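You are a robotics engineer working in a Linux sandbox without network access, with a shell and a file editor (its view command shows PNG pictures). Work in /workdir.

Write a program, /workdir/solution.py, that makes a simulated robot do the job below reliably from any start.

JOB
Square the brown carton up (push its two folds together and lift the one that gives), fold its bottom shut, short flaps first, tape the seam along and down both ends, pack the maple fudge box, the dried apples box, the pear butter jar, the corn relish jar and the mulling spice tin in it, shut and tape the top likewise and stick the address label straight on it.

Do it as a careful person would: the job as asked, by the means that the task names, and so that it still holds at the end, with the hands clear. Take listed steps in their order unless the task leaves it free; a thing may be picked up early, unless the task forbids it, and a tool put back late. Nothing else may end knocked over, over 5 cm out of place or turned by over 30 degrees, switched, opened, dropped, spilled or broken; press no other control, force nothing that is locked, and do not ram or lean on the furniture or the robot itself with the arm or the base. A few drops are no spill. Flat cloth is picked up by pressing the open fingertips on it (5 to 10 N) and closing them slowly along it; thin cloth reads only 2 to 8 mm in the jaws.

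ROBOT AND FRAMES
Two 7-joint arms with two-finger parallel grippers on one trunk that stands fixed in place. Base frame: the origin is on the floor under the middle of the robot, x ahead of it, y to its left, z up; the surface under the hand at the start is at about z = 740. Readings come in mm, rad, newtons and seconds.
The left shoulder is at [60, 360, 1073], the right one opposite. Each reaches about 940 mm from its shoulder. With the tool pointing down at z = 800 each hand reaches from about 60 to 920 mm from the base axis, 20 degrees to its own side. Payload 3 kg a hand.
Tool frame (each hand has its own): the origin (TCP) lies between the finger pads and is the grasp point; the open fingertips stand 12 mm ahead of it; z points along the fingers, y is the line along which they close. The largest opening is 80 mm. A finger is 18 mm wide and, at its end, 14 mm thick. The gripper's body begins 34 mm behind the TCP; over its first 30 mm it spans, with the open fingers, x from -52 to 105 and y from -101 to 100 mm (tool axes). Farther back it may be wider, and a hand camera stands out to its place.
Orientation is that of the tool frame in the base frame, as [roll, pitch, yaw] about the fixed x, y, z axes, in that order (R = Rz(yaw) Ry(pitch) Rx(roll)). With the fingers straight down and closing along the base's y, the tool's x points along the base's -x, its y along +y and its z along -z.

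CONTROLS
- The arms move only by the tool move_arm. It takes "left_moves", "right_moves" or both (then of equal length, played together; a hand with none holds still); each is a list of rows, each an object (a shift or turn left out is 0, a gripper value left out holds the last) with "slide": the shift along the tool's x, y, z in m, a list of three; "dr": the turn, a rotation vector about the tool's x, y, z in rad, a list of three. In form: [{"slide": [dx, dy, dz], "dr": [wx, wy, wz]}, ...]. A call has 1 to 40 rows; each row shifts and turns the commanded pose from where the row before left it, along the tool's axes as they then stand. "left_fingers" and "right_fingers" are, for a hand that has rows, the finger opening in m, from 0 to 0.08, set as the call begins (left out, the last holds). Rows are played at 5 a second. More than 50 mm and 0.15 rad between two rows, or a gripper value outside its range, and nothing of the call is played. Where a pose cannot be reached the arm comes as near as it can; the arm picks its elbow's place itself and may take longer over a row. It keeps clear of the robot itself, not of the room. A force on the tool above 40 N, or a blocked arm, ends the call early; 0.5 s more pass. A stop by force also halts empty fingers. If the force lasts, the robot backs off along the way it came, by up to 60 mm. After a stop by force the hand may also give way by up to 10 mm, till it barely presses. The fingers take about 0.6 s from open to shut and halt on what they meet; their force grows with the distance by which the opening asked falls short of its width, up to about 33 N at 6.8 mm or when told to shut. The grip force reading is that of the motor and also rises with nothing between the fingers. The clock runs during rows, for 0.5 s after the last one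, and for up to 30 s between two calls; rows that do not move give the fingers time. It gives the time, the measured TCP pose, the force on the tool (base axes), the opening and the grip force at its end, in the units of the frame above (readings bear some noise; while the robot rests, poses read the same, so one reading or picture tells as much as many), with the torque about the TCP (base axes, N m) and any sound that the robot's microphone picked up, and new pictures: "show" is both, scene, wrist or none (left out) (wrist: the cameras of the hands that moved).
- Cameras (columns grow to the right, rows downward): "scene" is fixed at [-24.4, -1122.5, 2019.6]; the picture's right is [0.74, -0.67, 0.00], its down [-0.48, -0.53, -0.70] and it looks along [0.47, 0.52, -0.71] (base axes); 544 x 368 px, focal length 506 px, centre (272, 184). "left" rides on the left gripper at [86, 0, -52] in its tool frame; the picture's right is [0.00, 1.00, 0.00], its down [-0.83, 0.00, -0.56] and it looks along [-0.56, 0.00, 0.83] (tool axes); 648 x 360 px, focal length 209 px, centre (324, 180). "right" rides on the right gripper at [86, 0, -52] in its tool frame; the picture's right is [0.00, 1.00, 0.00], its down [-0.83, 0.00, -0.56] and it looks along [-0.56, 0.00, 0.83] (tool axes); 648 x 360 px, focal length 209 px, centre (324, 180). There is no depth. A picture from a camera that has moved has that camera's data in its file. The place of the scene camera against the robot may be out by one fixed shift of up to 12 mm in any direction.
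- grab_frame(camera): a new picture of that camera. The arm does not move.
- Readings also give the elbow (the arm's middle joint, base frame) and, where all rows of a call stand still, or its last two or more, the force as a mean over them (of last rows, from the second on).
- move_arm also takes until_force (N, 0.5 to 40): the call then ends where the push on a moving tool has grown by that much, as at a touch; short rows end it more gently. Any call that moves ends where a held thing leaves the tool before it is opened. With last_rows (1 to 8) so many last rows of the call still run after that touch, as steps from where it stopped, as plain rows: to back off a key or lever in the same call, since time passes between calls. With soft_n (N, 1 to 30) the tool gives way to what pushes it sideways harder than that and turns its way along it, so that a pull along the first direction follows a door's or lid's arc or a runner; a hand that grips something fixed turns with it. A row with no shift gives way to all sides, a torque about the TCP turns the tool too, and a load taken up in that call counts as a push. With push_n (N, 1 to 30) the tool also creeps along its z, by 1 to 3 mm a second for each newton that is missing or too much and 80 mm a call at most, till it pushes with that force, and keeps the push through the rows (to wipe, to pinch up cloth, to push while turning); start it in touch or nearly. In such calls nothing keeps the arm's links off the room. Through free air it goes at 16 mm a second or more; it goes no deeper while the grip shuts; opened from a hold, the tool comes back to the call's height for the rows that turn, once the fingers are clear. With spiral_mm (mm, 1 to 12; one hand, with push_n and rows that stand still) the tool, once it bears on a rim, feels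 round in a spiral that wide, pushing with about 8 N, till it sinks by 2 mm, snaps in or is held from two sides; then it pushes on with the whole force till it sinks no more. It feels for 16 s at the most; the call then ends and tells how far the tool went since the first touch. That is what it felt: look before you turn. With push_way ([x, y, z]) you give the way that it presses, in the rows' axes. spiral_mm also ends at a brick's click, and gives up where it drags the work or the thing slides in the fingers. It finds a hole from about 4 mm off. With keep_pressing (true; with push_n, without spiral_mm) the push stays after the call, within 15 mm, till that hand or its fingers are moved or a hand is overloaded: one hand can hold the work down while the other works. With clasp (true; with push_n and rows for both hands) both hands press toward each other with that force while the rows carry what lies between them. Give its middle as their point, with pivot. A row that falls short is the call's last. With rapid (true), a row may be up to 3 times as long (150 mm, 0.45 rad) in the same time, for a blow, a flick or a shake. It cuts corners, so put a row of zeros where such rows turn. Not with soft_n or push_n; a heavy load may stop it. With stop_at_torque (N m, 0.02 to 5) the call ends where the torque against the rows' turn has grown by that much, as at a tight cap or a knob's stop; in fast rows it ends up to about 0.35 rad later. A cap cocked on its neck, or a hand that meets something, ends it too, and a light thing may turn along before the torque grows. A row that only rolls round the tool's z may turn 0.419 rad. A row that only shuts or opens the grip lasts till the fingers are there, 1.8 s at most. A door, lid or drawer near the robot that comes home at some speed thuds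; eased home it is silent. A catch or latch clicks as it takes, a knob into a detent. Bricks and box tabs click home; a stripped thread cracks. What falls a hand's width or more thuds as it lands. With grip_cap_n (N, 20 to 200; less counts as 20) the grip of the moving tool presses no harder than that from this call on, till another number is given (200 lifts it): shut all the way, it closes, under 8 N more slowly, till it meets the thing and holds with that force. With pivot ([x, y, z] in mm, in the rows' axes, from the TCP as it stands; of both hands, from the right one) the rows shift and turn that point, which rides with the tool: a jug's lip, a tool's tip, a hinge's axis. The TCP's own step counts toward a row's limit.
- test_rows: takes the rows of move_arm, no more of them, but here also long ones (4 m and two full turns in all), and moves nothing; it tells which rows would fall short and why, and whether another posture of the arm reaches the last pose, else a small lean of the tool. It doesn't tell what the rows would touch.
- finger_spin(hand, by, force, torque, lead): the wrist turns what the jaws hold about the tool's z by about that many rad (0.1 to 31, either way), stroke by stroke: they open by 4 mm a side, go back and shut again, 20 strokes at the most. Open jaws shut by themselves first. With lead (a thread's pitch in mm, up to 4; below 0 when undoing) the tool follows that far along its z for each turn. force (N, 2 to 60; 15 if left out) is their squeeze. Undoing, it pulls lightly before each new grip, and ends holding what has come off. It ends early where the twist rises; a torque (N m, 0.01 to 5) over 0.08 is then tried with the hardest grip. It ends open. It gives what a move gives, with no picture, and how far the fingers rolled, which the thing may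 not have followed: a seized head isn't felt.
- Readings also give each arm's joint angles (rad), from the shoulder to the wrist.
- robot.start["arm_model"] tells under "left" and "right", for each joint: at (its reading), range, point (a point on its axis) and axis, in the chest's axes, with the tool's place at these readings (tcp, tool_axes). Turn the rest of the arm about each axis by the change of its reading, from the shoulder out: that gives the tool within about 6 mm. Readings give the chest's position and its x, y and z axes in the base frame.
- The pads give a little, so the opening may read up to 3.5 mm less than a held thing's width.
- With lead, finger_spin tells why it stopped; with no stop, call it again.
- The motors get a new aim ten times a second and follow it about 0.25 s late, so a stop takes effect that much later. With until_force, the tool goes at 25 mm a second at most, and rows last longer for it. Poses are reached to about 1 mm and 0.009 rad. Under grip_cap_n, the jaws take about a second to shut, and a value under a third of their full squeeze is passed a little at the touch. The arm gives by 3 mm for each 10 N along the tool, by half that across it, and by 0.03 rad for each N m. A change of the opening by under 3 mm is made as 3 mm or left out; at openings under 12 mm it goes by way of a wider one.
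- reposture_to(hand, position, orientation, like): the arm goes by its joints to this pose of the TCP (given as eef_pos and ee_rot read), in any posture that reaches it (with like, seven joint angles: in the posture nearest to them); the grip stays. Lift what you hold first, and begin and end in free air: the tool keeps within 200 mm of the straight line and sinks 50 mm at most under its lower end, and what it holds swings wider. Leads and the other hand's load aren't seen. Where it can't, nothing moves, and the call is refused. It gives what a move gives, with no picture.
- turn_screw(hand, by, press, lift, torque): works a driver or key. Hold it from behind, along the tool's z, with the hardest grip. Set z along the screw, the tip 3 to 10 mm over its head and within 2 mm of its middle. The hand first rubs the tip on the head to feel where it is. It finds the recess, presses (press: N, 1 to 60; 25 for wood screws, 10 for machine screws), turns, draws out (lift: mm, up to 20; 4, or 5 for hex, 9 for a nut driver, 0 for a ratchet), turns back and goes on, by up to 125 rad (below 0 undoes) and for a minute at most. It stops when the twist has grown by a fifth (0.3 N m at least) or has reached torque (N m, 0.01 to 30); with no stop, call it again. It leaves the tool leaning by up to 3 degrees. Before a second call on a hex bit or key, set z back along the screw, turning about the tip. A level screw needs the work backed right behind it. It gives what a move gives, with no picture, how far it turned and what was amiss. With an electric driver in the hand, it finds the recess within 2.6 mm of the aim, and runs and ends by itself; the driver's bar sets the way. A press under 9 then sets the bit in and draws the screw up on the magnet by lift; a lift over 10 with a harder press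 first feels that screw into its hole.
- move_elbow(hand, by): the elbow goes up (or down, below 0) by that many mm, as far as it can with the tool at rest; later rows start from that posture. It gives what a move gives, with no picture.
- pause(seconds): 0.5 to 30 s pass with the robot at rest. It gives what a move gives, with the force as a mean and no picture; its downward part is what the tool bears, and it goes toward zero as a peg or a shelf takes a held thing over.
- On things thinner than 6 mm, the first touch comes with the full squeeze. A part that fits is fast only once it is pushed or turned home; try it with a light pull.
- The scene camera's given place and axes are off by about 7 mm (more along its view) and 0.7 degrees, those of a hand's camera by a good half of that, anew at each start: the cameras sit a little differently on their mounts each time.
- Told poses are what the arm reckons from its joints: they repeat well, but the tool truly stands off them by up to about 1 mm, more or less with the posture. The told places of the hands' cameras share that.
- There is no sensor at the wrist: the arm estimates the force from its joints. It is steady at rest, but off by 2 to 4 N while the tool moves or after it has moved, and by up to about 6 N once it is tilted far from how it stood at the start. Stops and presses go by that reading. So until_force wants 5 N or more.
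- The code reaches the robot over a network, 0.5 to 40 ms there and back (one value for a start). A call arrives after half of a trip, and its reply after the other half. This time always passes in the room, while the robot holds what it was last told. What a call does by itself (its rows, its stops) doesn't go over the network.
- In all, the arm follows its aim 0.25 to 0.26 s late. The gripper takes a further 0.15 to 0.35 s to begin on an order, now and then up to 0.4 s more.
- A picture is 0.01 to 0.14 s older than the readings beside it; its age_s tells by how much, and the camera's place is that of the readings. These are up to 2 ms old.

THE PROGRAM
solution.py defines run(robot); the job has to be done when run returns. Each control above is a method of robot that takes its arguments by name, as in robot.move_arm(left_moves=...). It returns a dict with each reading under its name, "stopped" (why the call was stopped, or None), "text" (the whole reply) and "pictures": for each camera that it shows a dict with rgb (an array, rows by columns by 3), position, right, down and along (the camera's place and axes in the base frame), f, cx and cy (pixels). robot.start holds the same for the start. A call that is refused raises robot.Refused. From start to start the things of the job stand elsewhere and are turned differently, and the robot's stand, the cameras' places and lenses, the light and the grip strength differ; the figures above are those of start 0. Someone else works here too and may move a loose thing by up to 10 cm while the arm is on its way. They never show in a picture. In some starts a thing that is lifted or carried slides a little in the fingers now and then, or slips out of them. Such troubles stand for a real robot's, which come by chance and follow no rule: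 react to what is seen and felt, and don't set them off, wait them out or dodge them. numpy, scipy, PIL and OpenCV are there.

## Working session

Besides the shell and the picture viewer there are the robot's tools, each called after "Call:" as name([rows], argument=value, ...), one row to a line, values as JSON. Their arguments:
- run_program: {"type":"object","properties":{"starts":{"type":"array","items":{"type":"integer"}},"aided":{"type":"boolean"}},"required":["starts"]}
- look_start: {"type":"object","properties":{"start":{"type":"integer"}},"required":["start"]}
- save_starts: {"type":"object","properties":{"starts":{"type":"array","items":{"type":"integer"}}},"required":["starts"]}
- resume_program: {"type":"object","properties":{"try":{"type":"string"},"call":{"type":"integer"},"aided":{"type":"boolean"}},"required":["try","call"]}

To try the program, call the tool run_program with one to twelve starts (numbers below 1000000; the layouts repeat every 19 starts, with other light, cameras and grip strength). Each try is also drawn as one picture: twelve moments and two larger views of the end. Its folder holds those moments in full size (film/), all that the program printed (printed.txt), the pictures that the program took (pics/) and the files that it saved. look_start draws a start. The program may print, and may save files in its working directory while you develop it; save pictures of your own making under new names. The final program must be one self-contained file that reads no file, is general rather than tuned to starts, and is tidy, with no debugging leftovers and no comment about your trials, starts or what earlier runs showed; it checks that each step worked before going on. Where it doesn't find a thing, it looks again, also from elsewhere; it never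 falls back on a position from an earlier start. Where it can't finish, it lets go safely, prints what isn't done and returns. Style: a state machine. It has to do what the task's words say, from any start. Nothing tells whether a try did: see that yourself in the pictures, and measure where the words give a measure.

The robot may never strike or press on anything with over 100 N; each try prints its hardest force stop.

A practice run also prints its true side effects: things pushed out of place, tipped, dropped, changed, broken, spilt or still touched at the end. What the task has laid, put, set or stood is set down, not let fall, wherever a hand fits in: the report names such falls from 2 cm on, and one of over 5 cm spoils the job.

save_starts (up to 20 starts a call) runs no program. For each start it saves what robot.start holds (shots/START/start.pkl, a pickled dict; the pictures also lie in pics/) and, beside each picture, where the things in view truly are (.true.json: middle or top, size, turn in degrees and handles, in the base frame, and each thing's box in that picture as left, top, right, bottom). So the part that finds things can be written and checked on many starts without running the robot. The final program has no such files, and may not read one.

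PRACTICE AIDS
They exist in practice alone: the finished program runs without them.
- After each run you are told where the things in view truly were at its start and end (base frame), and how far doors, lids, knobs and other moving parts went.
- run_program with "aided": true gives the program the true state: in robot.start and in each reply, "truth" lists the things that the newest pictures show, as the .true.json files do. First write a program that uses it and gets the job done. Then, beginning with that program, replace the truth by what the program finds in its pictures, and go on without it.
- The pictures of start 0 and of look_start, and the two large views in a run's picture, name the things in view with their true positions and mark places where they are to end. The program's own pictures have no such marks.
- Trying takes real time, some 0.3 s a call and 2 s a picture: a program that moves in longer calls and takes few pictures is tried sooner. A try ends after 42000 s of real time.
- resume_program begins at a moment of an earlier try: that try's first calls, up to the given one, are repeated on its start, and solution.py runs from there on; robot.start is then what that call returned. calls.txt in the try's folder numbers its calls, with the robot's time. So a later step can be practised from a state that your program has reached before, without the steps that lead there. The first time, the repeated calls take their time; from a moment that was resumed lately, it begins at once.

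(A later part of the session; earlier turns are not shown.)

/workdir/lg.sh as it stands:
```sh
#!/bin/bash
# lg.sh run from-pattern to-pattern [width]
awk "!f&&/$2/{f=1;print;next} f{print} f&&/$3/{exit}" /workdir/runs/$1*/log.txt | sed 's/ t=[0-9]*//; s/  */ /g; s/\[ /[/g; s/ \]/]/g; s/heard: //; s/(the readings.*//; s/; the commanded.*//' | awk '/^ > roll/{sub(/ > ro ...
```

```bash
cd /workdir; ./lg.sh 092_start38 "== bottom_short #113" "== bottom_short #155" 200 | grep " R\[" | grep -v " L\["; echo; ./lg.sh 092_start39 "== bottom_short #193" "== bottom_short #209" 200 | grep " R\[" | grep -v " L\["; echo; ./lg.sh 092_start44 "== bottom_short" "== turn" 200 | grep -v " L\[.* R\[" | grep -v "^ (" | head -30; grep -n "def hand_solids" -A16 src/30_vision.py
```

```text
 #122 R[726 -217 980] e[0.1 0.2 0.4] F[1.1 -1.1 -2.8] w49.9 
 #123 R[688 -160 967] e[3.6 -5. 3.7] F[9.6 -10.9 3.] w49.9 
 #125 R[688 -159 966] e[3.9 -4.1 17.1] F[3.6 -2.5 1.] w49.9 stopped in row 3 (right hand): the force on the tool changed by as much as was asked
 #126 R[730 -225 1056] e[-1.1 0.2 -0.8] F[0.5 -0.4 -2.3] w49.9 
 #136 R[724 -203 980] e[0.3 -0. 0.] F[0.6 -1.5 -3.3] w49.9 
 #137 R[688 -152 964] e[2. -2.8 1.3] F[4.9 -5.7 2.1] w49.9 
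 #139 R[687 -151 963] e[1.9 -2.1 13.7] F[4.1 -4.5 -0.3] w49.9 stopped in row 3 (right hand): the force on the tool changed by as much as was asked
 #140 R[732 -217 1055] e[-2.2 1.1 -1.8] F[0.6 -0.2 -1.6] w49.9 
 #150 R[725 -197 980] e[-0.1 -0.1 0.2] F[0.6 0.9 -3.5] w49.9 
 #151 R[689 -148 964] e[1.6 -2.8 0.9] F[5.4 -5.2 -1.9] w49.9 
 #153 R[690 -147 962] e[2.4 -1.9 13.4] F[3.4 -4.2 1.4] w49.9 stopped in row 3 (right hand): the force on the tool changed by as much as was asked
 #154 R[735 -211 1056] e[-1.9 1.5 -0.9] F[0.5 0.1 -1.2] w49.9 

 #202 R[720 -192 980] e[-0.5 -0.1 0.6] F[1.3 -0.5 -0.9] w50.0 
 #203 R[680 -141 963] e[0.1 -2.3 -0.2] F[3.9 -2.3 -0.6] w50.2 
 #205 R[679 -138 953] e[-0.9 0.8 4.4] F[-1.1 0.8 9.3] w50.4 
 #207 R[679 -137 927] e[-1.1 1.7 2.2] F[0. 0.8 3.6] w50.0 
 #208 R[730 -206 1057] e[-0.5 -0.1 0.7] F[-0.4 -0.1 -1.2] w50.0 


== bottom_short #113 [37 39 10 61 -6 79 -10] [-8 -8 -5 129 0 58 -13]
 >#116 see_carton [644.8 -86.6] 123.1 sk86 [0 -2 0 0] true [4.6 75.5 131.] yaw-0 tilt90 fb1 kw93 lw86 rw86 sc0.40 6.6s
 >#119 see_carton [644.4 -86.2] 123.9 sk86 [0 -2 0 0] true [5. 75.4 131.] yaw-1 tilt90 fb1 ft0 kw93 lw86 rw86 sc0.47 2.9s
 #120 L[558 -96 986] e[-0.1 -0.3 0.2] F[1.3 -1. 0.8] w39.4 
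 #121 L[558 -96 986] e[-0.2 -0.3 0.2] F[1.2 -1. 0.8] w3.5 g30 
 #122 R[726 -218 980] e[-0.1 0.3 0.4] F[-0.9 0.6 0.9] w49.6 
 #123 R[689 -162 966] e[5.1 -7.3 3.3] F[13.2 -12.3 7.3] w48.6 
 #124 
 #125 R[689 -164 953] e[5.9 -8.6 3.8] F[14.7 -13. 8.8] w48.6 
 #126 
 #127 R[692 -165 932] e[8.4 -10.3 6.6] F[21.4 -14.5 13.9] w48.0 
 #128 R[730 -224 1056] e[-0.4 0.2 -0.3] F[0. -1. -0.7] w49.6 
 #129 L[558 -95 986] e[-0.5 0.2 0.1] F[-0.2 0.6 0.8] w40.3 
== bottom_short #129 [31 27 12 94 -6 59 -9] [-2 31 12 75 11 81 -117]
 >#132 see_carton [635.3 -75.9] 123.7 sk96 [0 6 0 -3] true [-7.6 75.2 131.] yaw+0 tilt90 kw83 lw96 rb8 rw96 sc0.40 6.1s
 >#135 see_carton [636.6 -75.9] 123.9 sk96 [0 6 0 -3] true [-6.7 76.3 131.] yaw+0 tilt90 ft1 kw83 lw96 rb8 rw96 sc0.46 3.1s
 #136 L[559 -96 987] e[0.7 0.4 0.7] F[0.7 -0.6 0.7] w40.0 
 #137 L[559 -96 986] e[0.6 -0. 0.2] F[0.1 -0.2 1.] w3.5 g31 
 #138 R[718 -208 981] e[0.4 0.2 0.9] F[0.6 -2. 0.9] w49.6 
 #139 R[687 -160 966] e[3.7 -4.9 2.7] F[6.8 -9.9 5.6] w49.6 
 #140 
 #141 R[687 -160 963] e[4.2 -4.3 14.5] F[1.6 -0.6 2.9] w49.6 stopped in row 3 (right hand): the force on the tool changed by as much as was asked
 #142 R[729 -225 1056] e[-1. 0.3 0.1] F[1.2 0.3 0.] w49.6 
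 #143 L[558 -95 986] e[0. 0.8 0.2] F[0.2 -0.5 0.9] w40.3 
== bottom_short #143 [31 26 13 94 -7 59 -8] [-1 31 10 76 12 81 -118]
 >#146 see_carton [637.1 -75.1] 124.2 sk94 [0 14 0 -1] true [-5. 76. 131.] yaw-0 tilt90 fb0 kw85 lw94 rb15 rw94 sc0.41 5.7s
 >#149 see_carton [637.5 -76.3] 124.3 sk94 [0 14 0 -1] true [-3.7 75.7 131.] yaw-0 tilt90 fb0 ft0 kw85 lw94 rb15 rw94 sc0.45 2.6s
 #150 L[558 -95 986] e[0.6 -0.2 -0.1] F[-0.1 -0.5 0.9] w40.0 
 #151 L[558 -95 986] e[0.7 -0.2 -0.1] F[0.1 -0.3 0.9] w3.5 g30 
75:def hand_solids(opening, frame=Pose()):
76-    """The gripper: pads, fingers, body, the box on its back and the camera."""
77-    half = opening / 2
78-    parts = [((-10, s * half, -12), (10, s * (half + 15), 12)) for s in (1, -1)]
79-    parts += [((-11, s * half, -25), (11, s * (half + 21), -12)) for s in (1, -1)]
80-    parts += [((-11, s * half, -38), (11, s * (half + 28), -25)) for s in (1, -1)]
81-    parts += [((-18, -102, -58), (18, 102, -36)), ((-31, -102, -102), (31, 102, -58)),
82-              ((-52, -15, -82), (-28, 15, -48)), ((75, -16, -106), (112, 16, -52))]
83-    return [block(low, high, frame) for low, high in parts]
84-
85-
86-# ---------------------------------------------------------------- pictures
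87-
88-WOOD = vec(205, 155, 95)
89-WAYS = 12
90-
91-
```

```bash
cd /workdir; ./lg.sh 096_start43 "== turn" "== recover" 200 | grep -v '^ (' | head -50; ./lg.sh 096_start9 "== turn" "== recover" 200 | grep  '>\|==' | head -20; ./lg.sh 096_start46 "== turn" "== recover" 200 | grep  '>\|==' | head -20
```

```text
== turn #349 [11 21 11 92 -4 67 -73] [9 4 4 115 0 59 -68]
 #350 L[520 329 1061] e[0. -0.8 0.8] F[2.1 -0.7 -0.1] w80.0 
 #351 repose L[520 330 1060] e[0.5 0.8 -1.1] F[1.2 -0.2 0.1] w80.0 
 #352 R[584 -105 1037] e[-0. 0.2 0.5] F[0.1 -1.1 1.1] w40.0 
 >#354 see_carton [650.3 -61.7] 123.6 sk92 [0 40 0 40] true [-1.6 79.4 131.] yaw-1 tilt90 fb-1 ft1 kb0 kw88 lb42 lw91 rb40 rw91 sc0.56 2.4s
 #355 R[586 -104 986] e[-0.3 0.1 -0.5] F[0.3 -0.4 0.8] w40.0 
 #356 R[586 -104 986] e[-0.3 0.1 -0.6] F[0.3 -0.3 0.6] w3.2 g35 
 #357 R[586 -238 986] e[-0.4 -0.2 -0.4] F[0.9 -0.6 1.2] w3.2 
 #358 R[586 -238 986] e[-0.2 -0. -0.4] F[0.5 -0.1 1.] w40.3 
 #359 R[585 -238 1045] e[-0.7 -0. -0.9] F[1.5 -0.5 -0.8] w40.3 
 #360 L[564 -3 1059] e[0.6 -0.1 1.3] F[1.6 -1. -1.5] w80.0 R[680 -337 1057] e[-0.2 -0.1 -1.2] F[1.1 0. -0.2] w80.0 
 >#362 see_carton [623.7 -171.1] 150.6 sk92 [0 40 0 40] true [-1.4 77.1 131.] yaw+1 tilt90 kb0 kw91 lb42 lw88 rb40 rw88 sc0.48 2.6s
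== turn #362 [19 13 17 103 -4 63 -30] [0 13 1 103 0 63 -108]
== long_flaps #362 [19 13 17 103 -4 63 -30] [0 13 1 103 0 63 -108]
 #363 L[644 -134 1050] e[0.2 1. 0.] F[2.4 0.1 -2.] w80.0 R[539 -379 1037] e[0.2 -0.3 -0.1] F[-0.6 -0.3 1.1] w69.9 
 >#365 see_carton [621.8 -169.5] 151.8 sk92 [0 40 0 40] true [-2.3 77.7 131.] yaw+0 tilt90 kb0 kt0 kw91 lb42 lw88 rb40 rw88 sc0.48 2.4s
 #366 R[592 -284 1004] e[0.5 0.7 0.8] F[-1.4 -0.1 1.5] w69.9 
 #367 L[642 -133 996] e[0.9 -0.5 0.5] F[0.1 -1.8 0.9] w80.0 
 #368 L[642 -133 936] e[0.8 -0.2 2.8] F[-0.5 -1.1 6.4] w78.3 
 #369 R[624 -225 936] e[-0.7 -1.4 2.] F[-2.6 -4.9 6.4] w69.9 
 #370 L[642 -133 1059] e[-0.1 -0.7 -0.6] F[0.9 -0.6 -1.6] w80.0 
 #371 L[598 -88 1002] e[-0.1 -0.2 -0.6] F[0.4 -1.6 -1.7] w80.0 
 #372 L[566 -148 943] e[0.7 -0.2 2.] F[0.1 1.4 5.4] w79.8 
 #373 R[590 -287 943] e[-0.3 0.9 1.] F[-0.9 1.4 0.6] w69.9 
 #374 L[566 -148 937] e[0.1 -0.8 2.7] F[2.5 0.2 4.6] w80.0 
 #375 R[680 -336 1059] e[0.2 0.3 0.6] F[0.6 -0.9 1.3] w80.0 
 >#377 see_carton [533.5 -92.5] 131.1 sk92 [-2 90 -9 90] true [-120.1 -26. 132.] yaw+75 tilt90 fb-1 ft0 kb0 kw92 lb95 lw87 rb41 sc0.33 2.2s
== recover #377 [43 29 1 107 -26 17 39] [11 13 -10 103 2 63 -110]

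== turn #374 [11 19 13 94 -4 66 -73] [10 1 2 118 0 60 -67]
 >#379 see_carton [632.2 -73.] 120.2 sk93 [0 42 0 42] true [-4.2 74.4 131.] yaw+2 tilt90 fb-1 ft1 kb0 kw88 lb43 lw91 rb43 rw91 sc0.48 2.4s
 >#387 see_carton [625.5 -173.5] 151.0 sk93 [0 42 0 42] true [-1.1 75.4 131.] yaw+1 tilt90 fb0 ft1 kb0 kt0 kw91 lb43 lw88 rb43 rw88 sc0.40 2.4s
== turn #387 [18 13 18 102 -5 63 -30] [2 13 0 103 0 63 -109]
== long_flaps #387 [18 13 18 102 -5 63 -30] [2 13 0 103 0 63 -109]
 >#390 see_carton [623.1 -174.1] 150.9 sk93 [0 42 0 42] true [-3.2 73.7 131.] yaw+1 tilt90 fb0 kb0 kt0 kw91 lb43 lw88 rb43 rw88 sc0.44 2.3s
 >#402 see_carton [618.3 -133.6] 173.3 sk93 [89 90 42 90] true [-12.2 46.3 131.] yaw+27 tilt90 fb-1 ft1 kb-2 kt0 kw92 lb91 lw87 rb43 rw87 sc0.32 2.4s
== recover #402 [42 29 2 106 -25 17 37] [13 13 -12 103 3 63 -110]
== turn #242 [10 25 15 86 -6 69 -77] [2 0 9 119 0 59 -64]
 >#247 see_carton [643.6 -71.8] 118.2 sk90 [0 41 0 38] true [0.1 78.9 131.] yaw-1 tilt90 fb-1 ft1 kb0 kw89 lb40 lw90 rb42 rw90 sc0.51 3.0s
 >#255 see_carton [625.4 -171.2] 151.3 sk90 [0 41 0 38] true [1.6 77. 131.] yaw+1 tilt90 kb0 kw92 lb40 lw87 rb42 rw87 sc0.44 3.2s
== turn #255 [17 13 19 103 -5 63 -29] [-4 13 6 102 -1 64 -108]
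== long_flaps #255 [17 13 19 103 -5 63 -29] [-4 13 6 102 -1 64 -108]
 >#258 see_carton [623.3 -171.7] 152.5 sk90 [0 41 0 38] true [1.6 75.6 131.] yaw-0 tilt90 kb0 kt0 kw92 lb40 lw87 rb42 rw87 sc0.45 2.4s
 >#270 see_carton [621.8 -115.1] 176.0 sk90 [64 90 35 90] true [-14.9 53. 132.] yaw+30 tilt90 fb-1 ft0 kb0 kw92 lb95 lw87 rb42 sc0.37 2.2s
== recover #270 [42 29 2 106 -27 18 41] [4 13 -2 102 0 64 -110]
```

```bash
cd /workdir && wc -l src/*.py && grep -n "def \|^class " src/70_job.py
```

```text
   162 src/10_geom.py
   322 src/30_vision.py
   320 src/40_things.py
   193 src/45_body.py
   232 src/50_plan.py
   495 src/60_skills.py
   648 src/70_job.py
   115 src/dbg.py
  2487 total
17:def nip(frame, along, height, pitch=40.0):
23:def clasp(frame, height, rolled, dip, gap):
32:class Job(Skills):
35:    def __init__(self, robot):
43:    def step(self):
57:    def recover(self):
70:    def give_up(self):
75:    def report(self):
81:    def survey(self):
103:    def clear(self):
111:    def drag(self):
115:        def palm(frame, height):
140:    def at_fold(self, hand, x, height, tilt=0.0):
145:    def lifting_fold(self, opened, inward=0.0, under=22.0):
152:    def square(self):
156:        def push(keys, **options):
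160:        def arc(angles):
184:    def stand(self):
188:        def pinch(inside):
216:        def hanging(height, lean):
230:    def bottom_short(self):
244:        def pinch(radius):
248:        def pushing(model, angle, radius):
268:    def turn(self):
275:    def long_flaps(self):
279:        def over_short_flaps(height):
282:        def right_flap(keys):
285:        def left_flap(keys):
288:        def hook(angle, radius):
330:    def fetch_gun(self):
339:    def hang_gun(self):
350:    def start_tape(self):
375:    def run_tape(self):
402:    def stow_gun(self):
417:    def check_tape(self):
433:    def swivel(self):
437:        def pushing(frame, height, dip, gap):
450:    def flip(self):
456:        def way_down():
482:    def fold_out(self):
486:        def spreading(angle, radius):
502:    def pack(self):
524:        def carried(x, y, height):
528:        def over_slot(height):
549:    def top_short(self):
553:        def pushing(angle, radius):
571:    def label(self):
600:    def shift_carton(self):
614:    def wipe(self):
618:        def finger(x, height):
621:        def holding(height):
640:    def finish(self):
645:def run(robot):
```

```bash
cd /workdir && cat src/70_job.py
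```

```text
# ---------------------------------------------------------------- the job

ENDS = {LEFT: NEAR_END, RIGHT: FAR_END}
SIDES = {LEFT: LEFT_SIDE, RIGHT: RIGHT_SIDE}
STEPS = ("square the carton up", "fold the bottom shut", "tape the bottom", "pack the goods",
         "fold the top shut", "tape the top", "stick the label on")
PATIENCE = 5
LABEL_Y = -28.0
# How the hands come down beside the carton to clasp it: height, dip and gap.
CLASP_WAY = ((250, 55, 70), (190, 35, 45), (134, 20, 20), (104, 16, 12))
# Where the roller is (x, height, lean) when the left camera looks at the gun.
GUN_SHOWN = (-70, 38, -10)


def nip(frame, along, height, pitch=40.0):
    """The pose with the fingertips at the edge of a sheet that runs along the x of a frame."""
    s, c = sin_cos(pitch)
    return tips_at(frame.at(along, 0, height), axes(frame.R[:, 0] * c - EZ * s, frame.R[:, 1]))


def clasp(frame, height, rolled, dip, gap):
    """The poses of two hands whose fingertips are a gap away from the long walls."""
    across = frame.R[:, 1]
    reach = HALF_WIDE + BOARD + gap + 9 * abs(sin_cos(dip)[0])
    return {hand: tips_at(frame.at(0, side * reach, height),
                          turn(across, -rolled) @ down(yaw_of(-side * across), 90 - dip))
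            for hand, side in ((LEFT, -1), (RIGHT, 1))}


class Job(Skills):
    """The state machine: each state does one step, checks it and gives the name of the next."""

    def __init__(self, robot):
        super().__init__(robot)
        self.state = self.resume = "survey"
        self.troubles = collections.Counter()
        self.visits = collections.Counter()
        self.done = set()
        self.shots, self.tools = [], []

    def step(self):
        """Runs one state. After a mishap the job goes on at the state that resume names."""
        state = self.state
        self.visits[state] += 1
        if state != "recover":
            self.resume = state
        try:
            require(self.visits[state] <= 30, "the step does not come to an end")
            self.state = getattr(self, state)()
        except (Trouble, self.body.robot.Refused) as trouble:
            print("%s: %s" % (state.replace("_", " "), trouble))
            self.troubles[state] += 1
            self.state = "recover" if self.troubles[state] <= PATIENCE else "give_up"

    def recover(self):
        """Gets the hands free and looks where everything is now, from other places if it has to.

        While only the gun makes trouble, the left hand stays on the flaps.
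        """
        if self.resume in ("fetch_gun", "stow_gun"):
            self.let_go([RIGHT])
            return self.resume
        self.let_go()
        if self.layout:
            self.look_round([STATIONS[(k - self.troubles["recover"]) % len(STATIONS)] for k in range(3)])
        return self.resume

    def give_up(self):
        with contextlib.suppress(Trouble, self.body.robot.Refused):
            self.let_go()
        return "report"

    def report(self):
        missing = [step for step in STEPS if step not in self.done]
        print("Not done: " + "; ".join(missing) if missing else "The parcel is done.")

    # ---- making room

    def survey(self):
        """Looks at the table, from one more place each time, and plans where the work is done."""
        seen = len(self.shots) // 2
        for station in STATIONS[seen:max(3, seen + 1)]:
            self.shots += self.visit(station)
            self.tools += [(self.body.pose(hand), self.body.width(hand)) for hand in HANDS]
        require(self.eyes.calibrate(self.shots, self.tools), "the cameras do not see the finger pads")
        views = [self.eyes.develop(shot) for shot in self.shots]
        front, left = find_table_edges(views)
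        area = front, 950, -500, left
        label, flat = find_label(views, area), find_flat_carton(views, area)
        gun = find_gun(views, (front, 950, -900, -300))
        require(label and flat and gun, "the label, the carton or the tape gun is not in sight")
        taken, goods = feeder_solids(label) + gun_solids(gun), the_goods()
        for good in goods:
            _, good.frame = find_good(views, good.shape, area, taken)
            require(good.frame, "the %s is not in sight" % good.name)
            taken += good.solids()
        self.layout = Layout(self.body, (front, left), label, gun, flat, goods)
        self.shots = []
        return "clear"

    def clear(self):
        """Moves one good out of the way, till all stand where they can be packed from."""
        goods = [good for good in self.layout.goods if not self.layout.is_ready(good)]
        if not goods:
            return "drag"
        self.make_ready(sorted(goods, key=lambda good: -good.frame.p[1]))
        return "clear"

    def drag(self):
        """Draws the flat carton to where its near flaps stand out over the table's edge."""
        layout, body = self.layout, self.body

        def palm(frame, height):
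            return tips_at(frame.at(110, 0, height), down(frame.yaw + 90))

        self.stand_by(LEFT)
        top = 2 * HALF_WIDE * sin_cos(self.opened)[0]
        self.travel({RIGHT: palm(layout.flat, top + 155)}, fingers={RIGHT: 80})
        self.see_lying(self.eyes.look(RIGHT), [self.opened], 110)
        off = layout.flat_site.inv() @ layout.flat
        if abs(off.p[0]) < 12 and abs(off.p[1]) < 5 and abs(off.yaw) < 3:
            return "square" if self.opened < 14 else "stand"
        body.go(RIGHT, palm(layout.flat, top + 67))
        if self.see_lying(self.eyes.look(RIGHT), [self.opened], 110):
            require(body.go(RIGHT, palm(layout.flat, 22), step=10, until_force=20), "the fingers met something")
            body.go(RIGHT, palm(layout.flat, 5), step=4)
            path = drag_path(layout.flat, layout.flat_site, layout.obstacles())
            body.go(RIGHT, *(palm(frame, 5) for frame in path), step=12, swing=3)
            layout.flat = layout.flat_site
            body.go(RIGHT, palm(layout.flat, top + 45), step=15)
            if self.opened > 8:
                body.go(RIGHT, palm(layout.flat, top + 155))
                self.see_lying(self.eyes.look(RIGHT), np.arange(2, self.opened + 5, 8), 60)
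        return "drag"

    # ---- squaring up

    def at_fold(self, hand, x, height, tilt=0.0):
        """The pose with the fingertips against a fold of the lying carton."""
        flat = self.layout.flat
        return tips_at(flat.at(x, 0, height), down(flat.yaw + (180 if hand == RIGHT else 0), tilt), edge=-9)

    def lifting_fold(self, opened, inward=0.0, under=22.0):
        """The pose that has the right fold raised by an angle, the fingertips some way under it."""
        s, c = sin_cos(opened)
        radius = np.interp(opened, (80, 100), (150, 140))
        lower = np.interp(opened, (75, 100), (under, -3))
        return self.at_fold(RIGHT, HALF_LONG - inward + radius * c + BOARD * s, radius * s - lower)

    def square(self):
        """Pushes the two folds together and lifts the right one, which gives."""
        body = self.body

        def push(keys, **options):
            return body.follow({LEFT: [self.at_fold(LEFT, *left) for left, _ in keys],
                                RIGHT: [self.at_fold(RIGHT, *right) for _, right in keys]}, **options)

        def arc(angles):
            tilts = [min(28, angle / 2) for angle in angles]
            inward = np.interp(angles, (18, 30, 45), (12, 7, 5))
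            body.follow({LEFT: [self.at_fold(LEFT, -110, 1 + 9 * tilt / 28, tilt) for tilt in tilts],
                         RIGHT: [self.lifting_fold(*key, 7) for key in zip(angles, inward)]}, step=12, swing=4)

        self.resume = "clear"
        self.travel({LEFT: self.at_fold(LEFT, -122, 70), RIGHT: self.at_fold(RIGHT, 272, 70)},
                    fingers=dict.fromkeys(HANDS, 60))
        if not self.see_lying(self.eyes.look(*HANDS), [self.opened], 110):
            return "drag"
        require(push([((-122, 70), (272, 70)), ((-120, 6), (270, 6))], step=10, until_force=12),
                "the fingers met something beside the carton")
        push([((-112, 3, -1), (260, 2, 2)), ((-108, -2, -1), (254, 2, 2)), ((-108, -2, -1), (224, 2, 2))], step=2)
        require(body.force(RIGHT) @ self.layout.flat.R[:, 0] > 12, "the folds are not between the hands")
        push([((-108, 0.3 * tilt - 2, tilt), (224, height, -tilt)) for height, tilt in
              ((2, 0), (6, 0), (10, 1), (15, 2), (20, 3), (25, 4), (30, 6), (40, 9))], step=2, swing=1)
        arc(np.arange(21, 76, 3))
        arc(np.arange(72, 23, -3))
        push([((-125, 12, 10), (262, 58, 0)), ((-135, 140, 0), (280, 140, 0))], step=15)
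        self.see_lying(self.eyes.look(*HANDS), np.arange(2, 50, 6))
        require(self.opened > 14, "the carton has not opened")
        return "stand"

    def stand(self):
        """Holds the carton by a flap, bends it past square so that it stays open, and stands it up."""
        layout, body = self.layout, self.body

        def pinch(inside):
            flat = layout.flat
            return Pose(flat.at(35, inside - LONG_HINGE - FLAP, 2), axes(flat.R[:, 1], -flat.R[:, 0]))

        self.resume = "clear"
        self.travel({LEFT: self.at_fold(LEFT, -135, 160), RIGHT: self.at_fold(RIGHT, 280, 140)})
        body.go(LEFT, pinch(-60).raised(900), pinch(-45), opening=28)
        body.settle(LEFT)
        self.see_lying(self.eyes.look(*HANDS), self.opened + np.array([-4, 0, 4]))
        require(pinch(10 + TIP).p[0] < layout.front - 2, "the flap does not stand out over the table's edge")
        self.pinch_flap(LEFT, pinch(-25), pinch(10))
        outward = layout.flat.R[:, 0]
        first = self.lifting_fold(self.opened).moved(outward * 15)
        body.go(RIGHT, first.moved(outward * 15 + EZ * 60), first, step=20, opening=60)
        body.go(RIGHT, *map(self.lifting_fold, np.linspace(self.opened, 135, 22)), step=15)
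        body.wait(8)
        body.go(RIGHT, *map(self.lifting_fold, range(130, 59, -5)), step=15)
        body.go(RIGHT, body.aim[RIGHT].moved(outward * 50), body.aim[RIGHT].moved(outward * 130 + EZ * 80))
        self.see_lying(self.eyes.look(RIGHT), np.arange(20, 105, 6))
        require(self.opened > 60, "the carton does not stay open")
        self.stand_by(RIGHT)

        grip, hinge = body.aim[LEFT], -outward
        body.shift(LEFT, EZ * 80, step=12)
        body.go(LEFT, *(Pose(grip.p + shift, turn(hinge, angle) @ grip.R)
                        for shift, angle in (((16, 30, 208), 45), ((36, 50, 288), 90))), step=15, swing=4)
        site = layout.first_site

        def hanging(height, lean):
            s, c = sin_cos(self.opened)
            return Pose(site.at(HALF_WIDE * c - 42, HALF_WIDE * s + 3, height), turn(site.R[:, 0], lean) @ down(FIRST_YAW + 178))

        body.go(LEFT, hanging(285, 3), step=15, swing=5)
        require(body.width(LEFT) > 2, "the carton has slipped out")
        self.carton, self.resume = Carton(site, self.opened), "bottom_short"
        body.go(LEFT, hanging(258, 3), hanging(251, 0), step=4, until_force=8)
        body.grip(LEFT, 30)
        body.go(LEFT, hanging(330, 0))
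        return "bottom_short"

    # ---- shutting

    def bottom_short(self):
        """Holds the carton by a long flap and pushes a short flap down, which also brings the carton square."""
        carton, body, site = self.carton, self.body, self.layout.first_site
        self.watch(dict.fromkeys(ENDS.values(), (-10, 90)), range(-4, 5))
        hand = next((hand for hand in (RIGHT, LEFT) if carton.upper[ENDS[hand]] < 38), None)
        if hand is None:
            require(abs(carton.skew - 90) < 8, "the carton is not square")
            self.done.add("square the carton up")
            return "turn"
        if not within(carton.frame, site, 45, 7):
            self.carry_by_flap(RIGHT_SIDE, site)
            return "bottom_short"
        holder, end, side, sign = other_hand(hand), ENDS[hand], SIDES[hand], 1 if hand == RIGHT else -1

        def pinch(radius):
            point = carton.squared(side).on_flap(side, carton.upper[side], radius, 35 * sign, face=0)
            return Pose(point, down(carton.inward(side) - 90))

        def pushing(model, angle, radius):
            tilt = np.interp(radius, (46, 52, 66, 125), (70, 55, 50, 20))
            point = model.on_flap(end, angle, radius) + model.frame.R[:, 1] * 6 * sign
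            return tips_at(point, down(model.inward(end), tilt), np.interp(angle + tilt - 90, (-8, 8), (-9, 9)))

        hover = pushing(carton, -28, 125)
        if self.approach({holder: pinch(110), hand: hover}, {holder: 40, hand: 50}):
            self.pinch_flap(holder, pinch(110), pinch(60))
            body.go(hand, hover, pushing(carton, -35, 66), step=20)
            square = carton.squared(side)
            body.go(hand, *(pushing(square, *key) for key in ((-12, 52), (0, 52), (20, 50), (40, 46))), step=6)
            for key in ((60, 42), (75, 39), (92, 37)):
                body.wait(2)
                if not body.go(hand, pushing(square, *key), step=5, until_force=30):
                    break
            body.go(hand, pushing(square, 40, 45), pushing(square, -25, 72), pushing(square, -26, 140), step=20)
            carton.frame, carton.skew, carton.upper[end] = square.frame, 87, 55
            body.grip(holder, 40)
        return "bottom_short"

    def turn(self):
        """Takes the carton to where it is taped."""
        if within(self.carton.frame, self.layout.tape_site, 12, 3):
            return "long_flaps"
        self.carry_by_flap(RIGHT_SIDE, self.layout.tape_site)
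        return "turn"

    def long_flaps(self):
        """Folds the long flaps over the short ones, and leaves the left hand on them."""
        carton, body = self.carton, self.body

        def over_short_flaps(height):
            return self.on_top(LEFT_SIDE, 0, -42, height)

        def right_flap(keys):
            return [self.on_flap(RIGHT_SIDE, *key, -28, 9 if key[0] > -40 else None) for key in keys]

        def left_flap(keys):
            return [self.on_flap(LEFT_SIDE, *key, 20) for key in keys]

        def hook(angle, radius):
            finger = carton.frame.R[:, 1] * (40 + np.clip(angle / 3, 0, 4))
            return tips_at(carton.on_flap(LEFT_SIDE, angle, radius, 62) + finger,
                           down(carton.inward(NEAR_END), 28), edge=9)

        if not self.approach({LEFT: over_short_flaps(110), RIGHT: right_flap([(-50, 170, 40)])[0]},
                             {LEFT: 80, RIGHT: 70}):
            return "long_flaps"
        if carton.upper[RIGHT_SIDE] < -15:
            keys = [(-95, 120, 55), (-98, 58, 60), (-75, 56, 62), (-50, 58, 68), (-25, 54, 74), (0, 62, 78)]
        else:
            keys = [(-30, 100, 65), (-22, 72, 78), (0, 68, 78)]
        keys += [(15, 62, 78), (30, 57, 78), (45, 53, 78), (62, 49, 82), (78, 45, 86), (94, 42, 89)]
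        body.go(RIGHT, *right_flap(keys[:2]), step=30)
        if carton.upper[LEFT_SIDE] < 20:
            body.go(LEFT, over_short_flaps(110), over_short_flaps(55), step=30)
< truncated lines 305-358 >
...n = next((lean for lean in range(-56, -30, 4) if body.can_go(
            RIGHT, self.roller_pose(-140, 20, lean), self.roller_pose(-140, -LEG, lean - 1))), -30)
        self.roll((-138, 20, lean), (-138, -LEG, lean), step=15)
        self.roll((-134, -LEG, lean))
        touch = self.bear_on((-130, -LEG), lean, (1, 0), SIDE_GIVE, 3)
        self.gun_grip = self.gun_grip.moved(-EX * (touch + ROLLER_OUT) / sin_cos(lean)[0])
        require(any(self.climb(lean, width) for _ in range(3)), "the tape does not come off the roll")
        carton.taped = True
        body.sounds.clear()
        clear = ROLLER_RADIUS + TWIST_SAG * max(0, body.width(RIGHT) - width)
        self.roll((4 - ROLLER_OUT, clear, lean), (-104, clear + 4, 0.6 * lean), (-97, 17, -10))
        depth = ROLLER_RADIUS + USUAL_DEPTH - self.bear_on((-97, 13), -10, (0, -1), END_GIVE, 5)
        slid = USUAL_DEPTH - self.roll_pressing([(x, ROLLER_RADIUS, -10, 90) for x in (-92, -82, -60)], depth)
        require(body.sounds["rip"] and not body.sounds["snap"], "the tape has not come over the edge")
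        self.gun_grip = self.gun_grip.moved(-EX * slid)
        carton.frame = carton.frame @ Pose(-EX * slid * sin_cos(lean)[0])
        return "run_tape"

    def run_tape(self):
        """Runs the tape along the seam and down the near end, and cuts it."""
        body, top = self.body, ROLLER_RADIUS
        seam, across, _ = self.carton.frame.R.T
        self.resume = "long_flaps"
        depth = self.roll_pressing([(x, top, -10, 90) for x in (-30, -4)], USUAL_DEPTH)

        body.shift(LEFT, EZ * 35 + seam * 20, step=8)
        body.settle(LEFT)
        body.shift(LEFT, seam * 20 - across * 140, opening=20)
        body.go(LEFT, *(self.on_top(LEFT_SIDE, 30, *key, 55) for key in ((-110, 40), (-62, 12))), step=30)
        body.go(LEFT, self.on_top(LEFT_SIDE, 30, -62, -9, 55), step=4)

        stretch = [(x, top, lean, 90) for x, lean in ((18, -5), (38, 0), (63, 8), (83, 14), (98, 20))]
        depth = self.roll_pressing(stretch, depth)
        self.roll((112, top - depth, 30), (123, 2, 45), (125, -6, 65), (125, -8, 86))
        near = self.bear_on((121, -8), 86, (-1, 0), END_GIVE, 4)
        stretch = [(near, height, 86, 180) for height in (-12, -22, -38, -56)]
        near += USUAL_DEPTH - self.roll_pressing(stretch, USUAL_DEPTH)
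        self.roll((near - 6, -56, 52))
        body.sounds.clear()
        for lean in (44, 39, 35, 31, 27):
            self.roll((near - 6 + (44 - lean) * 0.3, -56, lean), swing=2)
            if body.sounds["snap"]:
                return "stow_gun"
        raise Trouble("the tape has not been cut")

    def stow_gun(self):
        """Brings the tape gun back to its place."""
        layout = self.layout
        if self.gun_grip:
            self.return_gun()
        self.look_at_gun()
        if within(layout.gun, layout.gun_home, 20, 6):
            self.gun_stowed = True
            return "check_tape"
        if within(layout.gun, layout.gun_home, 150, 40) or not self.hand_reaches(layout.gun @ GUN_GRIP):
            self.tow_gun(layout.gun_home)
        else:
            self.lift_gun()
        return "stow_gun"

    def check_tape(self):
        """Takes the hand off the flaps, and looks whether the tape covers the seam and reaches down both ends."""
        carton, step = self.carton, "tape the " + self.carton.upper_end
        self.body.go(LEFT, self.body.aim[LEFT].ahead(-30), step=8)
        self.stand_by(*HANDS)
        seam, *ends = carton.tape_shown(self.watch())
        self.visits[step] += 1
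        if seam > 0.85 and min(ends) > 0.6:
            self.done.add(step)
        elif self.visits[step] < 3:
            print("A stretch of tape is missing.")
            return "long_flaps"
        return "label" if carton.lower == SHUT else "flip"

    # ---- packing

    def swivel(self):
        """Pushes the carton's far end round, so that the left hand reaches its side."""
        carton, body = self.carton, self.body

        def pushing(frame, height, dip, gap):
            return clasp(frame @ Pose(-EX * 45), height, 0, dip, gap)[RIGHT]

        self.stand_by(LEFT)
        if self.approach({RIGHT: pushing(carton.frame, *CLASP_WAY[0])}, {RIGHT: 80}):
            body.go(RIGHT, *(pushing(carton.frame, *key) for key in CLASP_WAY), step=15)
            frames = [carton.frame.swung(carton.frame.at(140, 0, 0), EZ, angle) for angle in (0, 5, 10, 15)]
            body.go(RIGHT, *(pushing(frame, *CLASP_WAY[-1][:2], 0) for frame in frames), step=4)
            carton.frame = frames[-1]
            body.go(RIGHT, *(pushing(carton.frame, *key) for key in CLASP_WAY[::-1]), step=15)
            self.watch()
        return "flip"

    def flip(self):
        """Takes the carton between the fingertips of both hands and rolls it over."""
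        carton, body = self.carton, self.body
        (low, dip, _), squeeze = CLASP_WAY[-1], -4.0
        high = carton.top - BOARD / 2 - low

        def way_down():
            return [clasp(carton.frame, height, 0, *key) for height, *key in CLASP_WAY]

        left = [poses[LEFT] for poses in way_down()]
        if not all(body.reaches(LEFT, pose, 15) for pose in (left[0].raised(self.free_height), *left)):
            return "swivel"
        if not self.approach(way_down()[0], dict.fromkeys(HANDS, 80)):
            return "flip"
        start, goal = carton.frame, self.layout.pack_site
        body.together(way_down()[1:], step=15)
        body.settle(*HANDS)
        body.together([clasp(start, low, 0, dip, squeeze)], step=4)
        body.together([clasp(start, low + 40, 0, dip, squeeze)], step=6)
        body.together([clasp(start.toward(goal, min(1, rolled / 60)),
                             np.interp(rolled, (0, 40, 100, 180), (low + 40, 190, 180, high + 40)),
                             rolled, np.interp(rolled, (0, 90), (dip, -dip)), squeeze)
                       for rolled in range(10, 181, 10)], step=12, swing=4)
        body.together([clasp(goal, high, 180, -dip, squeeze)], step=6)
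        body.together([clasp(goal, high, 180, -dip, 10)], step=4)
        carton.frame, carton.skew, carton.upper, carton.lower = goal, 180 - carton.skew, list(STRAIGHT), SHUT
        carton.taped, self.resume = False, "fold_out"
        body.together([clasp(goal, 150, 180, -25, 50), clasp(goal, 300, 180, -55, 110)])
        self.stand_by(*HANDS)
        self.watch(skews=range(-2, 3))
        return "fold_out"

    def fold_out(self):
        """Bends the long flaps outward, so that a hand fits into the carton."""
        carton, body = self.carton, self.body

        def spreading(angle, radius):
            edge = np.interp(angle, (-100, -50), (-9, 9))
            return {hand: tips_at(carton.on_flap(side, angle, radius, face=-1), down(carton.inward(side), 15), edge)
                    for hand, side in SIDES.items()}

        if not self.approach(spreading(6, 115), dict.fromkeys(HANDS, 60)):
            return "fold_out"
        body.together([spreading(6, 115), spreading(8, 60)], step=15)
        body.together([spreading(*key) for key in ((0, 60), (-20, 58), (-45, 55), (-70, 52), (-90, 50),
                                                   (-105, 48), (-120, 46), (-135, 45), (-155, 45))], step=6)
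        body.together([spreading(*key) for key in ((-120, 50), (-90, 55), (-60, 70), (-50, 130))], step=10)
        carton.upper = [-78, 0, -78, 0]
        self.watch(dict.fromkeys(SIDES.values(), (-110, 10)))
        require(max(carton.upper[side] for side in SIDES.values()) < -62, "a long flap has not stayed out")
        return "pack"

    def pack(self):
        """Puts the next good into the carton."""
        carton, body = self.carton, self.body
        good = next((good for good in self.layout.goods if not good.packed), None)
        if good is None:
            self.done.add("pack the goods")
            return "top_short"
        if not within(carton.frame, self.layout.pack_site, 25, 8):
            self.carry_by_flap(FAR_END, self.layout.pack_site)
            return "pack"
        grasp = self.layout.packing_grasp(good, self.carton_room())
        if grasp is None:
            self.make_ready([good])
            return "pack"
        self.travel({RIGHT: self.beside()}, fingers={RIGHT: 80})
        if not self.take(LEFT, good, grasp):
            return "pack"
        x, y, pitch = SLOTS[good.name]
        facing = FAR_END if x > 0 else NEAR_END
        lowest = 82 + abs(pitch) / 4
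        entry = carton.on_flap(LEFT_SIDE, carton.upper[LEFT_SIDE], FLAP)[2] - TABLE + 12 + good.shape.height

        def carried(x, y, height):
            pose = grasp_pose(good, carton.frame @ Pose((x, y, 0)), grasp._replace(yaw=carton.inward(facing)))
            return pose.raised(TABLE + height)

        def over_slot(height):
            outward = np.interp(height, (lowest, lowest + 14), (0, 6)) if y < 0 else 0
            return carried(x, y - outward, height)

        spots = (carton.frame.at(along, across, 0) for across in (-225, -260, -295) for along in (-10, 25, -45))
        self.carry_low(LEFT, [body.aim[LEFT].moved(spot - good.frame.p) for spot in spots], (25,))
        from_x, from_y, _ = carton.frame.inv() @ body.aim[LEFT].p
        body.travel({LEFT: carried((from_x + x) / 2 if from_y < -150 else from_x, min(from_y, -150), entry)},
                    TABLE + entry, step=30)
        body.go(LEFT, carried(x, -135, entry), over_slot(entry), step=30)
        require(self.see_carton(self.eyes.look(*HANDS, hidden=self.load(LEFT))), "the carton has been moved")
        body.go(LEFT, over_slot(entry), step=20)
        body.settle(LEFT)
        require(body.go(LEFT, over_slot(lowest + 26), step=5, until_force=8), "the %s does not go in" % good.name)
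        body.go(LEFT, over_slot(lowest + 14), over_slot(lowest), step=3, until_force=15)
        self.release(LEFT, 4)
        good.packed = True
        body.go(LEFT, body.aim[LEFT].raised(TABLE + 125), step=10)
        body.go(LEFT, body.aim[LEFT].raised(self.free_height))
        return "pack"

    def top_short(self):
        """Folds both short flaps down at once from above, so far that they stay low."""
        carton, body = self.carton, self.body

        def pushing(angle, radius):
            return {LEFT: self.on_flap(NEAR_END, angle, radius, 28),
                    RIGHT: self.on_flap(FAR_END, angle, radius, np.interp(angle, (-15, 20), (-4, 4)))}

        self.watch(dict.fromkeys(SIDES.values(), (-110, -40)))
        if not self.approach(pushing(-10, 115), dict.fromkeys(HANDS, 50)):
            return "top_short"
        body.together([pushing(-10, 115), pushing(-14, 60)], step=15)
        body.together([pushing(*key) for key in ((0, 58), (20, 56), (45, 50), (70, 42), (90, 34),
                                                 (105, 30), (120, 30))], step=6)
        body.together([pushing(*key) for key in ((90, 28), (40, 40), (-10, 80), (-15, 130))], step=15)
        carton.upper[FAR_END] = carton.upper[NEAR_END] = 55
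        self.watch(dict.fromkeys(ENDS.values(), (0, 90)))
        require(min(carton.upper[end] for end in ENDS.values()) > 35, "a short flap has not stayed down")
        return "long_flaps"

    # ---- the label

    def label(self):
        """Peels the label off its feeder and lays it on the carton, along the seam."""
        layout, carton, body = self.layout, self.carton, self.body
        lane = [part for key in ((-8, LABEL_HIGH + 18), (11, LABEL_HIGH))
                for part in hand_solids(20, nip(layout.label, *key))]
        if clearance(lane, self.carton_room()) < 10:
            return "shift_carton"
        self.travel({LEFT: nip(layout.label, -50, LABEL_HIGH + 90, 45), RIGHT: self.beside()},
                    fingers={LEFT: 80, RIGHT: 80})
        if not self.see_label(self.eyes.look(*HANDS)):
            return "label"
        sheet = layout.label.moved(EZ * LABEL_HIGH)
        body.go(LEFT, nip(sheet, -20, 45), step=20, opening=20)
        body.go(LEFT, nip(sheet, -8, 18), nip(sheet, 11, 0), step=5)
        body.grip(LEFT, 0)
        peeled = [nip(sheet, 23 + run - (11 + run) / 2, (11 + run) * 0.866) for run in (30, 60, 95)]
        body.go(LEFT, *peeled, nip(sheet, 40, 130), step=4)
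        self.see_carton(self.eyes.look(RIGHT))
        place = carton.frame @ level(LABEL_LONG / 2, LABEL_Y, carton.top, 180)
        body.go(LEFT, nip(sheet, 40, 160), nip(place, 42, 120), step=20, swing=4)
        body.settle(LEFT)
        body.go(LEFT, *(nip(place, *key) for key in ((42, 70), (38, 60), (28, 45), (20, 28), (15, 18))), step=4)
        body.grip(LEFT, 8)
        self.resume = "wipe"
        body.go(LEFT, nip(place, -10, 20), step=4)
        body.go(LEFT, nip(place, -40, 60), step=8)
        body.go(LEFT, self.on_top(NEAR_END, 70, LABEL_Y, 70, 30))
        return "wipe"

    def shift_carton(self):
        """Draws the shut carton out of the way of the hand that takes the label."""
        carton, body, layout = self.carton, self.body, self.layout
        lane = hand_solids(20, nip(layout.label, -8, LABEL_HIGH + 18))
        sites = [level(layout.front + 110, y, TABLE, 180) for y in range(-100, -400, -15)]
        self.stand_by(LEFT)
        if self.approach({RIGHT: self.on_top(NEAR_END, 0, 0, 70)}, {RIGHT: 80}):
            body.go(RIGHT, self.on_top(NEAR_END, 0, 0, 8), step=20)
            body.go(RIGHT, self.on_top(NEAR_END, 0, 0, -6), step=4)
            self.draw_along(RIGHT, max(sites, key=lambda site: clearance(lane, carton.solids(site), 35.0)))
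            body.shift(RIGHT, EZ * 65, step=15)
            self.watch()
        return "label"

    def wipe(self):
        """Holds the carton, presses the label down from its middle to both ends, and checks how it lies."""
        carton, body = self.carton, self.body

        def finger(x, height):
            return self.on_top(NEAR_END, x, LABEL_Y, height, 30)

        def holding(height):
            return self.on_top(RIGHT_SIDE, 0, 66, height, 65)

        body.travel({LEFT: finger(0, 30), RIGHT: holding(15)}, TABLE + carton.top + 80, fingers={LEFT: 0, RIGHT: 60})
        body.go(RIGHT, holding(-6), step=4)
        for opening in (0, 26, 48):
            body.grip(LEFT, opening)
            for end in (-1, 1):
                body.go(LEFT, finger(0, 8), finger(0, -3), finger(end * 60, -3), step=5)
                body.go(LEFT, finger(end * 60, 14), finger(0, 14), step=20)
        body.together([{LEFT: finger(0, 80), RIGHT: holding(60)}], step=15)
        sheet = carton.find_label(self.watch())
        self.resume = "label"
        require(sheet, "the label is not on the carton")
        if abs(sheet.yaw) > 5:
            print("The label is %.0f degrees askew." % abs(sheet.yaw))
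        self.done.add("stick the label on")
        return "finish"

    def finish(self):
        self.stand_by(*HANDS)
        return "report"


def run(robot):
    job = Job(robot)
    while job.state:
        job.step()
```

```bash
cd /workdir && sed -n 303,360p src/70_job.py
```

```text
            body.go(LEFT, over_short_flaps(110), over_short_flaps(55), step=30)
            body.go(LEFT, over_short_flaps(-7), step=8)
        body.go(RIGHT, *right_flap(keys[2:]), step=6)
        body.go(LEFT, over_short_flaps(120), step=20)
        if carton.upper[LEFT_SIDE] < -15:
            body.go(LEFT, *left_flap([(-40, 170, 20), (-95, 120, 50), (-98, 58, 55)]), step=30)
            body.go(LEFT, *left_flap([(angle, 56, 55) for angle in (-75, -50, -25, 0, 25)] + [(50, 52, 55)]), step=8)
            body.go(LEFT, *left_flap([(0, 80, 50), (-10, 130, 30)]), step=30)
        body.go(LEFT, hook(-8, 125), hook(-20, 66), step=30)
        body.go(LEFT, *(hook(*key) for key in ((0, 64), (20, 60), (45, 52), (70, 44), (92, 40))), step=6)
        across = carton.frame.R[:, 1]
        body.go(RIGHT, *(body.aim[RIGHT].moved(EZ * 8 + across * out) for out in (3, 73)), step=30)
        body.shift(LEFT, EZ * -7, step=4)
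        carton.upper = list(SHUT)
        if not within(carton.frame, self.layout.tape_site, 20, 5):
            body.shift(RIGHT, across * 130)
            self.draw_along(LEFT, self.layout.tape_site)
        body.travel({RIGHT: self.watch_pose(RIGHT)}, TABLE + carton.top + 100, fingers={RIGHT: 80})
        self.see_carton(self.eyes.look(*HANDS), dict.fromkeys(SIDES.values(), (-30, 93)))
        require(min(carton.upper) > 60, "a long flap is not down")
        carton.upper = list(SHUT)
        self.done.add("fold the %s shut" % carton.upper_end)
        self.stand_by(RIGHT)
        return "fetch_gun"

    # ---- taping

    def fetch_gun(self):
        """Lifts the tape gun, after towing it nearer if it lies out of reach."""
        self.look_at_gun()
        if not self.hand_reaches(self.layout.gun @ GUN_GRIP):
            self.tow_gun(self.gun_place())
        elif self.lift_gun():
            return "hang_gun"
        return "fetch_gun"

    def hang_gun(self):
        """Turns the roller downward, and undoes the gun's droop by laying its side against the carton."""
        body = self.body
        self.resume = "fetch_gun"
        body.go(RIGHT, GUN_READY @ self.gun_grip, step=15, swing=4)
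        self.swing_gun(self.gun_beside(65))
        self.hanging_joints = body.joints(RIGHT)
        body.go(RIGHT, self.gun_beside(-2), step=5)
        body.go(RIGHT, self.gun_beside(15), self.gun_beside(15).moved(EZ * 65), step=15)
        return "start_tape"

    def start_tape(self):
        """Rolls the tape up the far end, listening whether it comes off the roll, and over the edge."""
        carton, body = self.carton, self.body
        self.resume = "long_flaps" if self.troubles["start_tape"] % 2 else "fetch_gun"
        self.roll(GUN_SHOWN, step=20)
        self.see_gun_hanging(self.eyes.look(LEFT))
        width = body.width(RIGHT)
        lean = next((lean for lean in range(-56, -30, 4) if body.can_go(
            RIGHT, self.roller_pose(-140, 20, lean), self.roller_pose(-140, -LEG, lean - 1))), -30)
        self.roll((-138, 20, lean), (-138, -LEG, lean), step=15)
        self.roll((-134, -LEG, lean))
```

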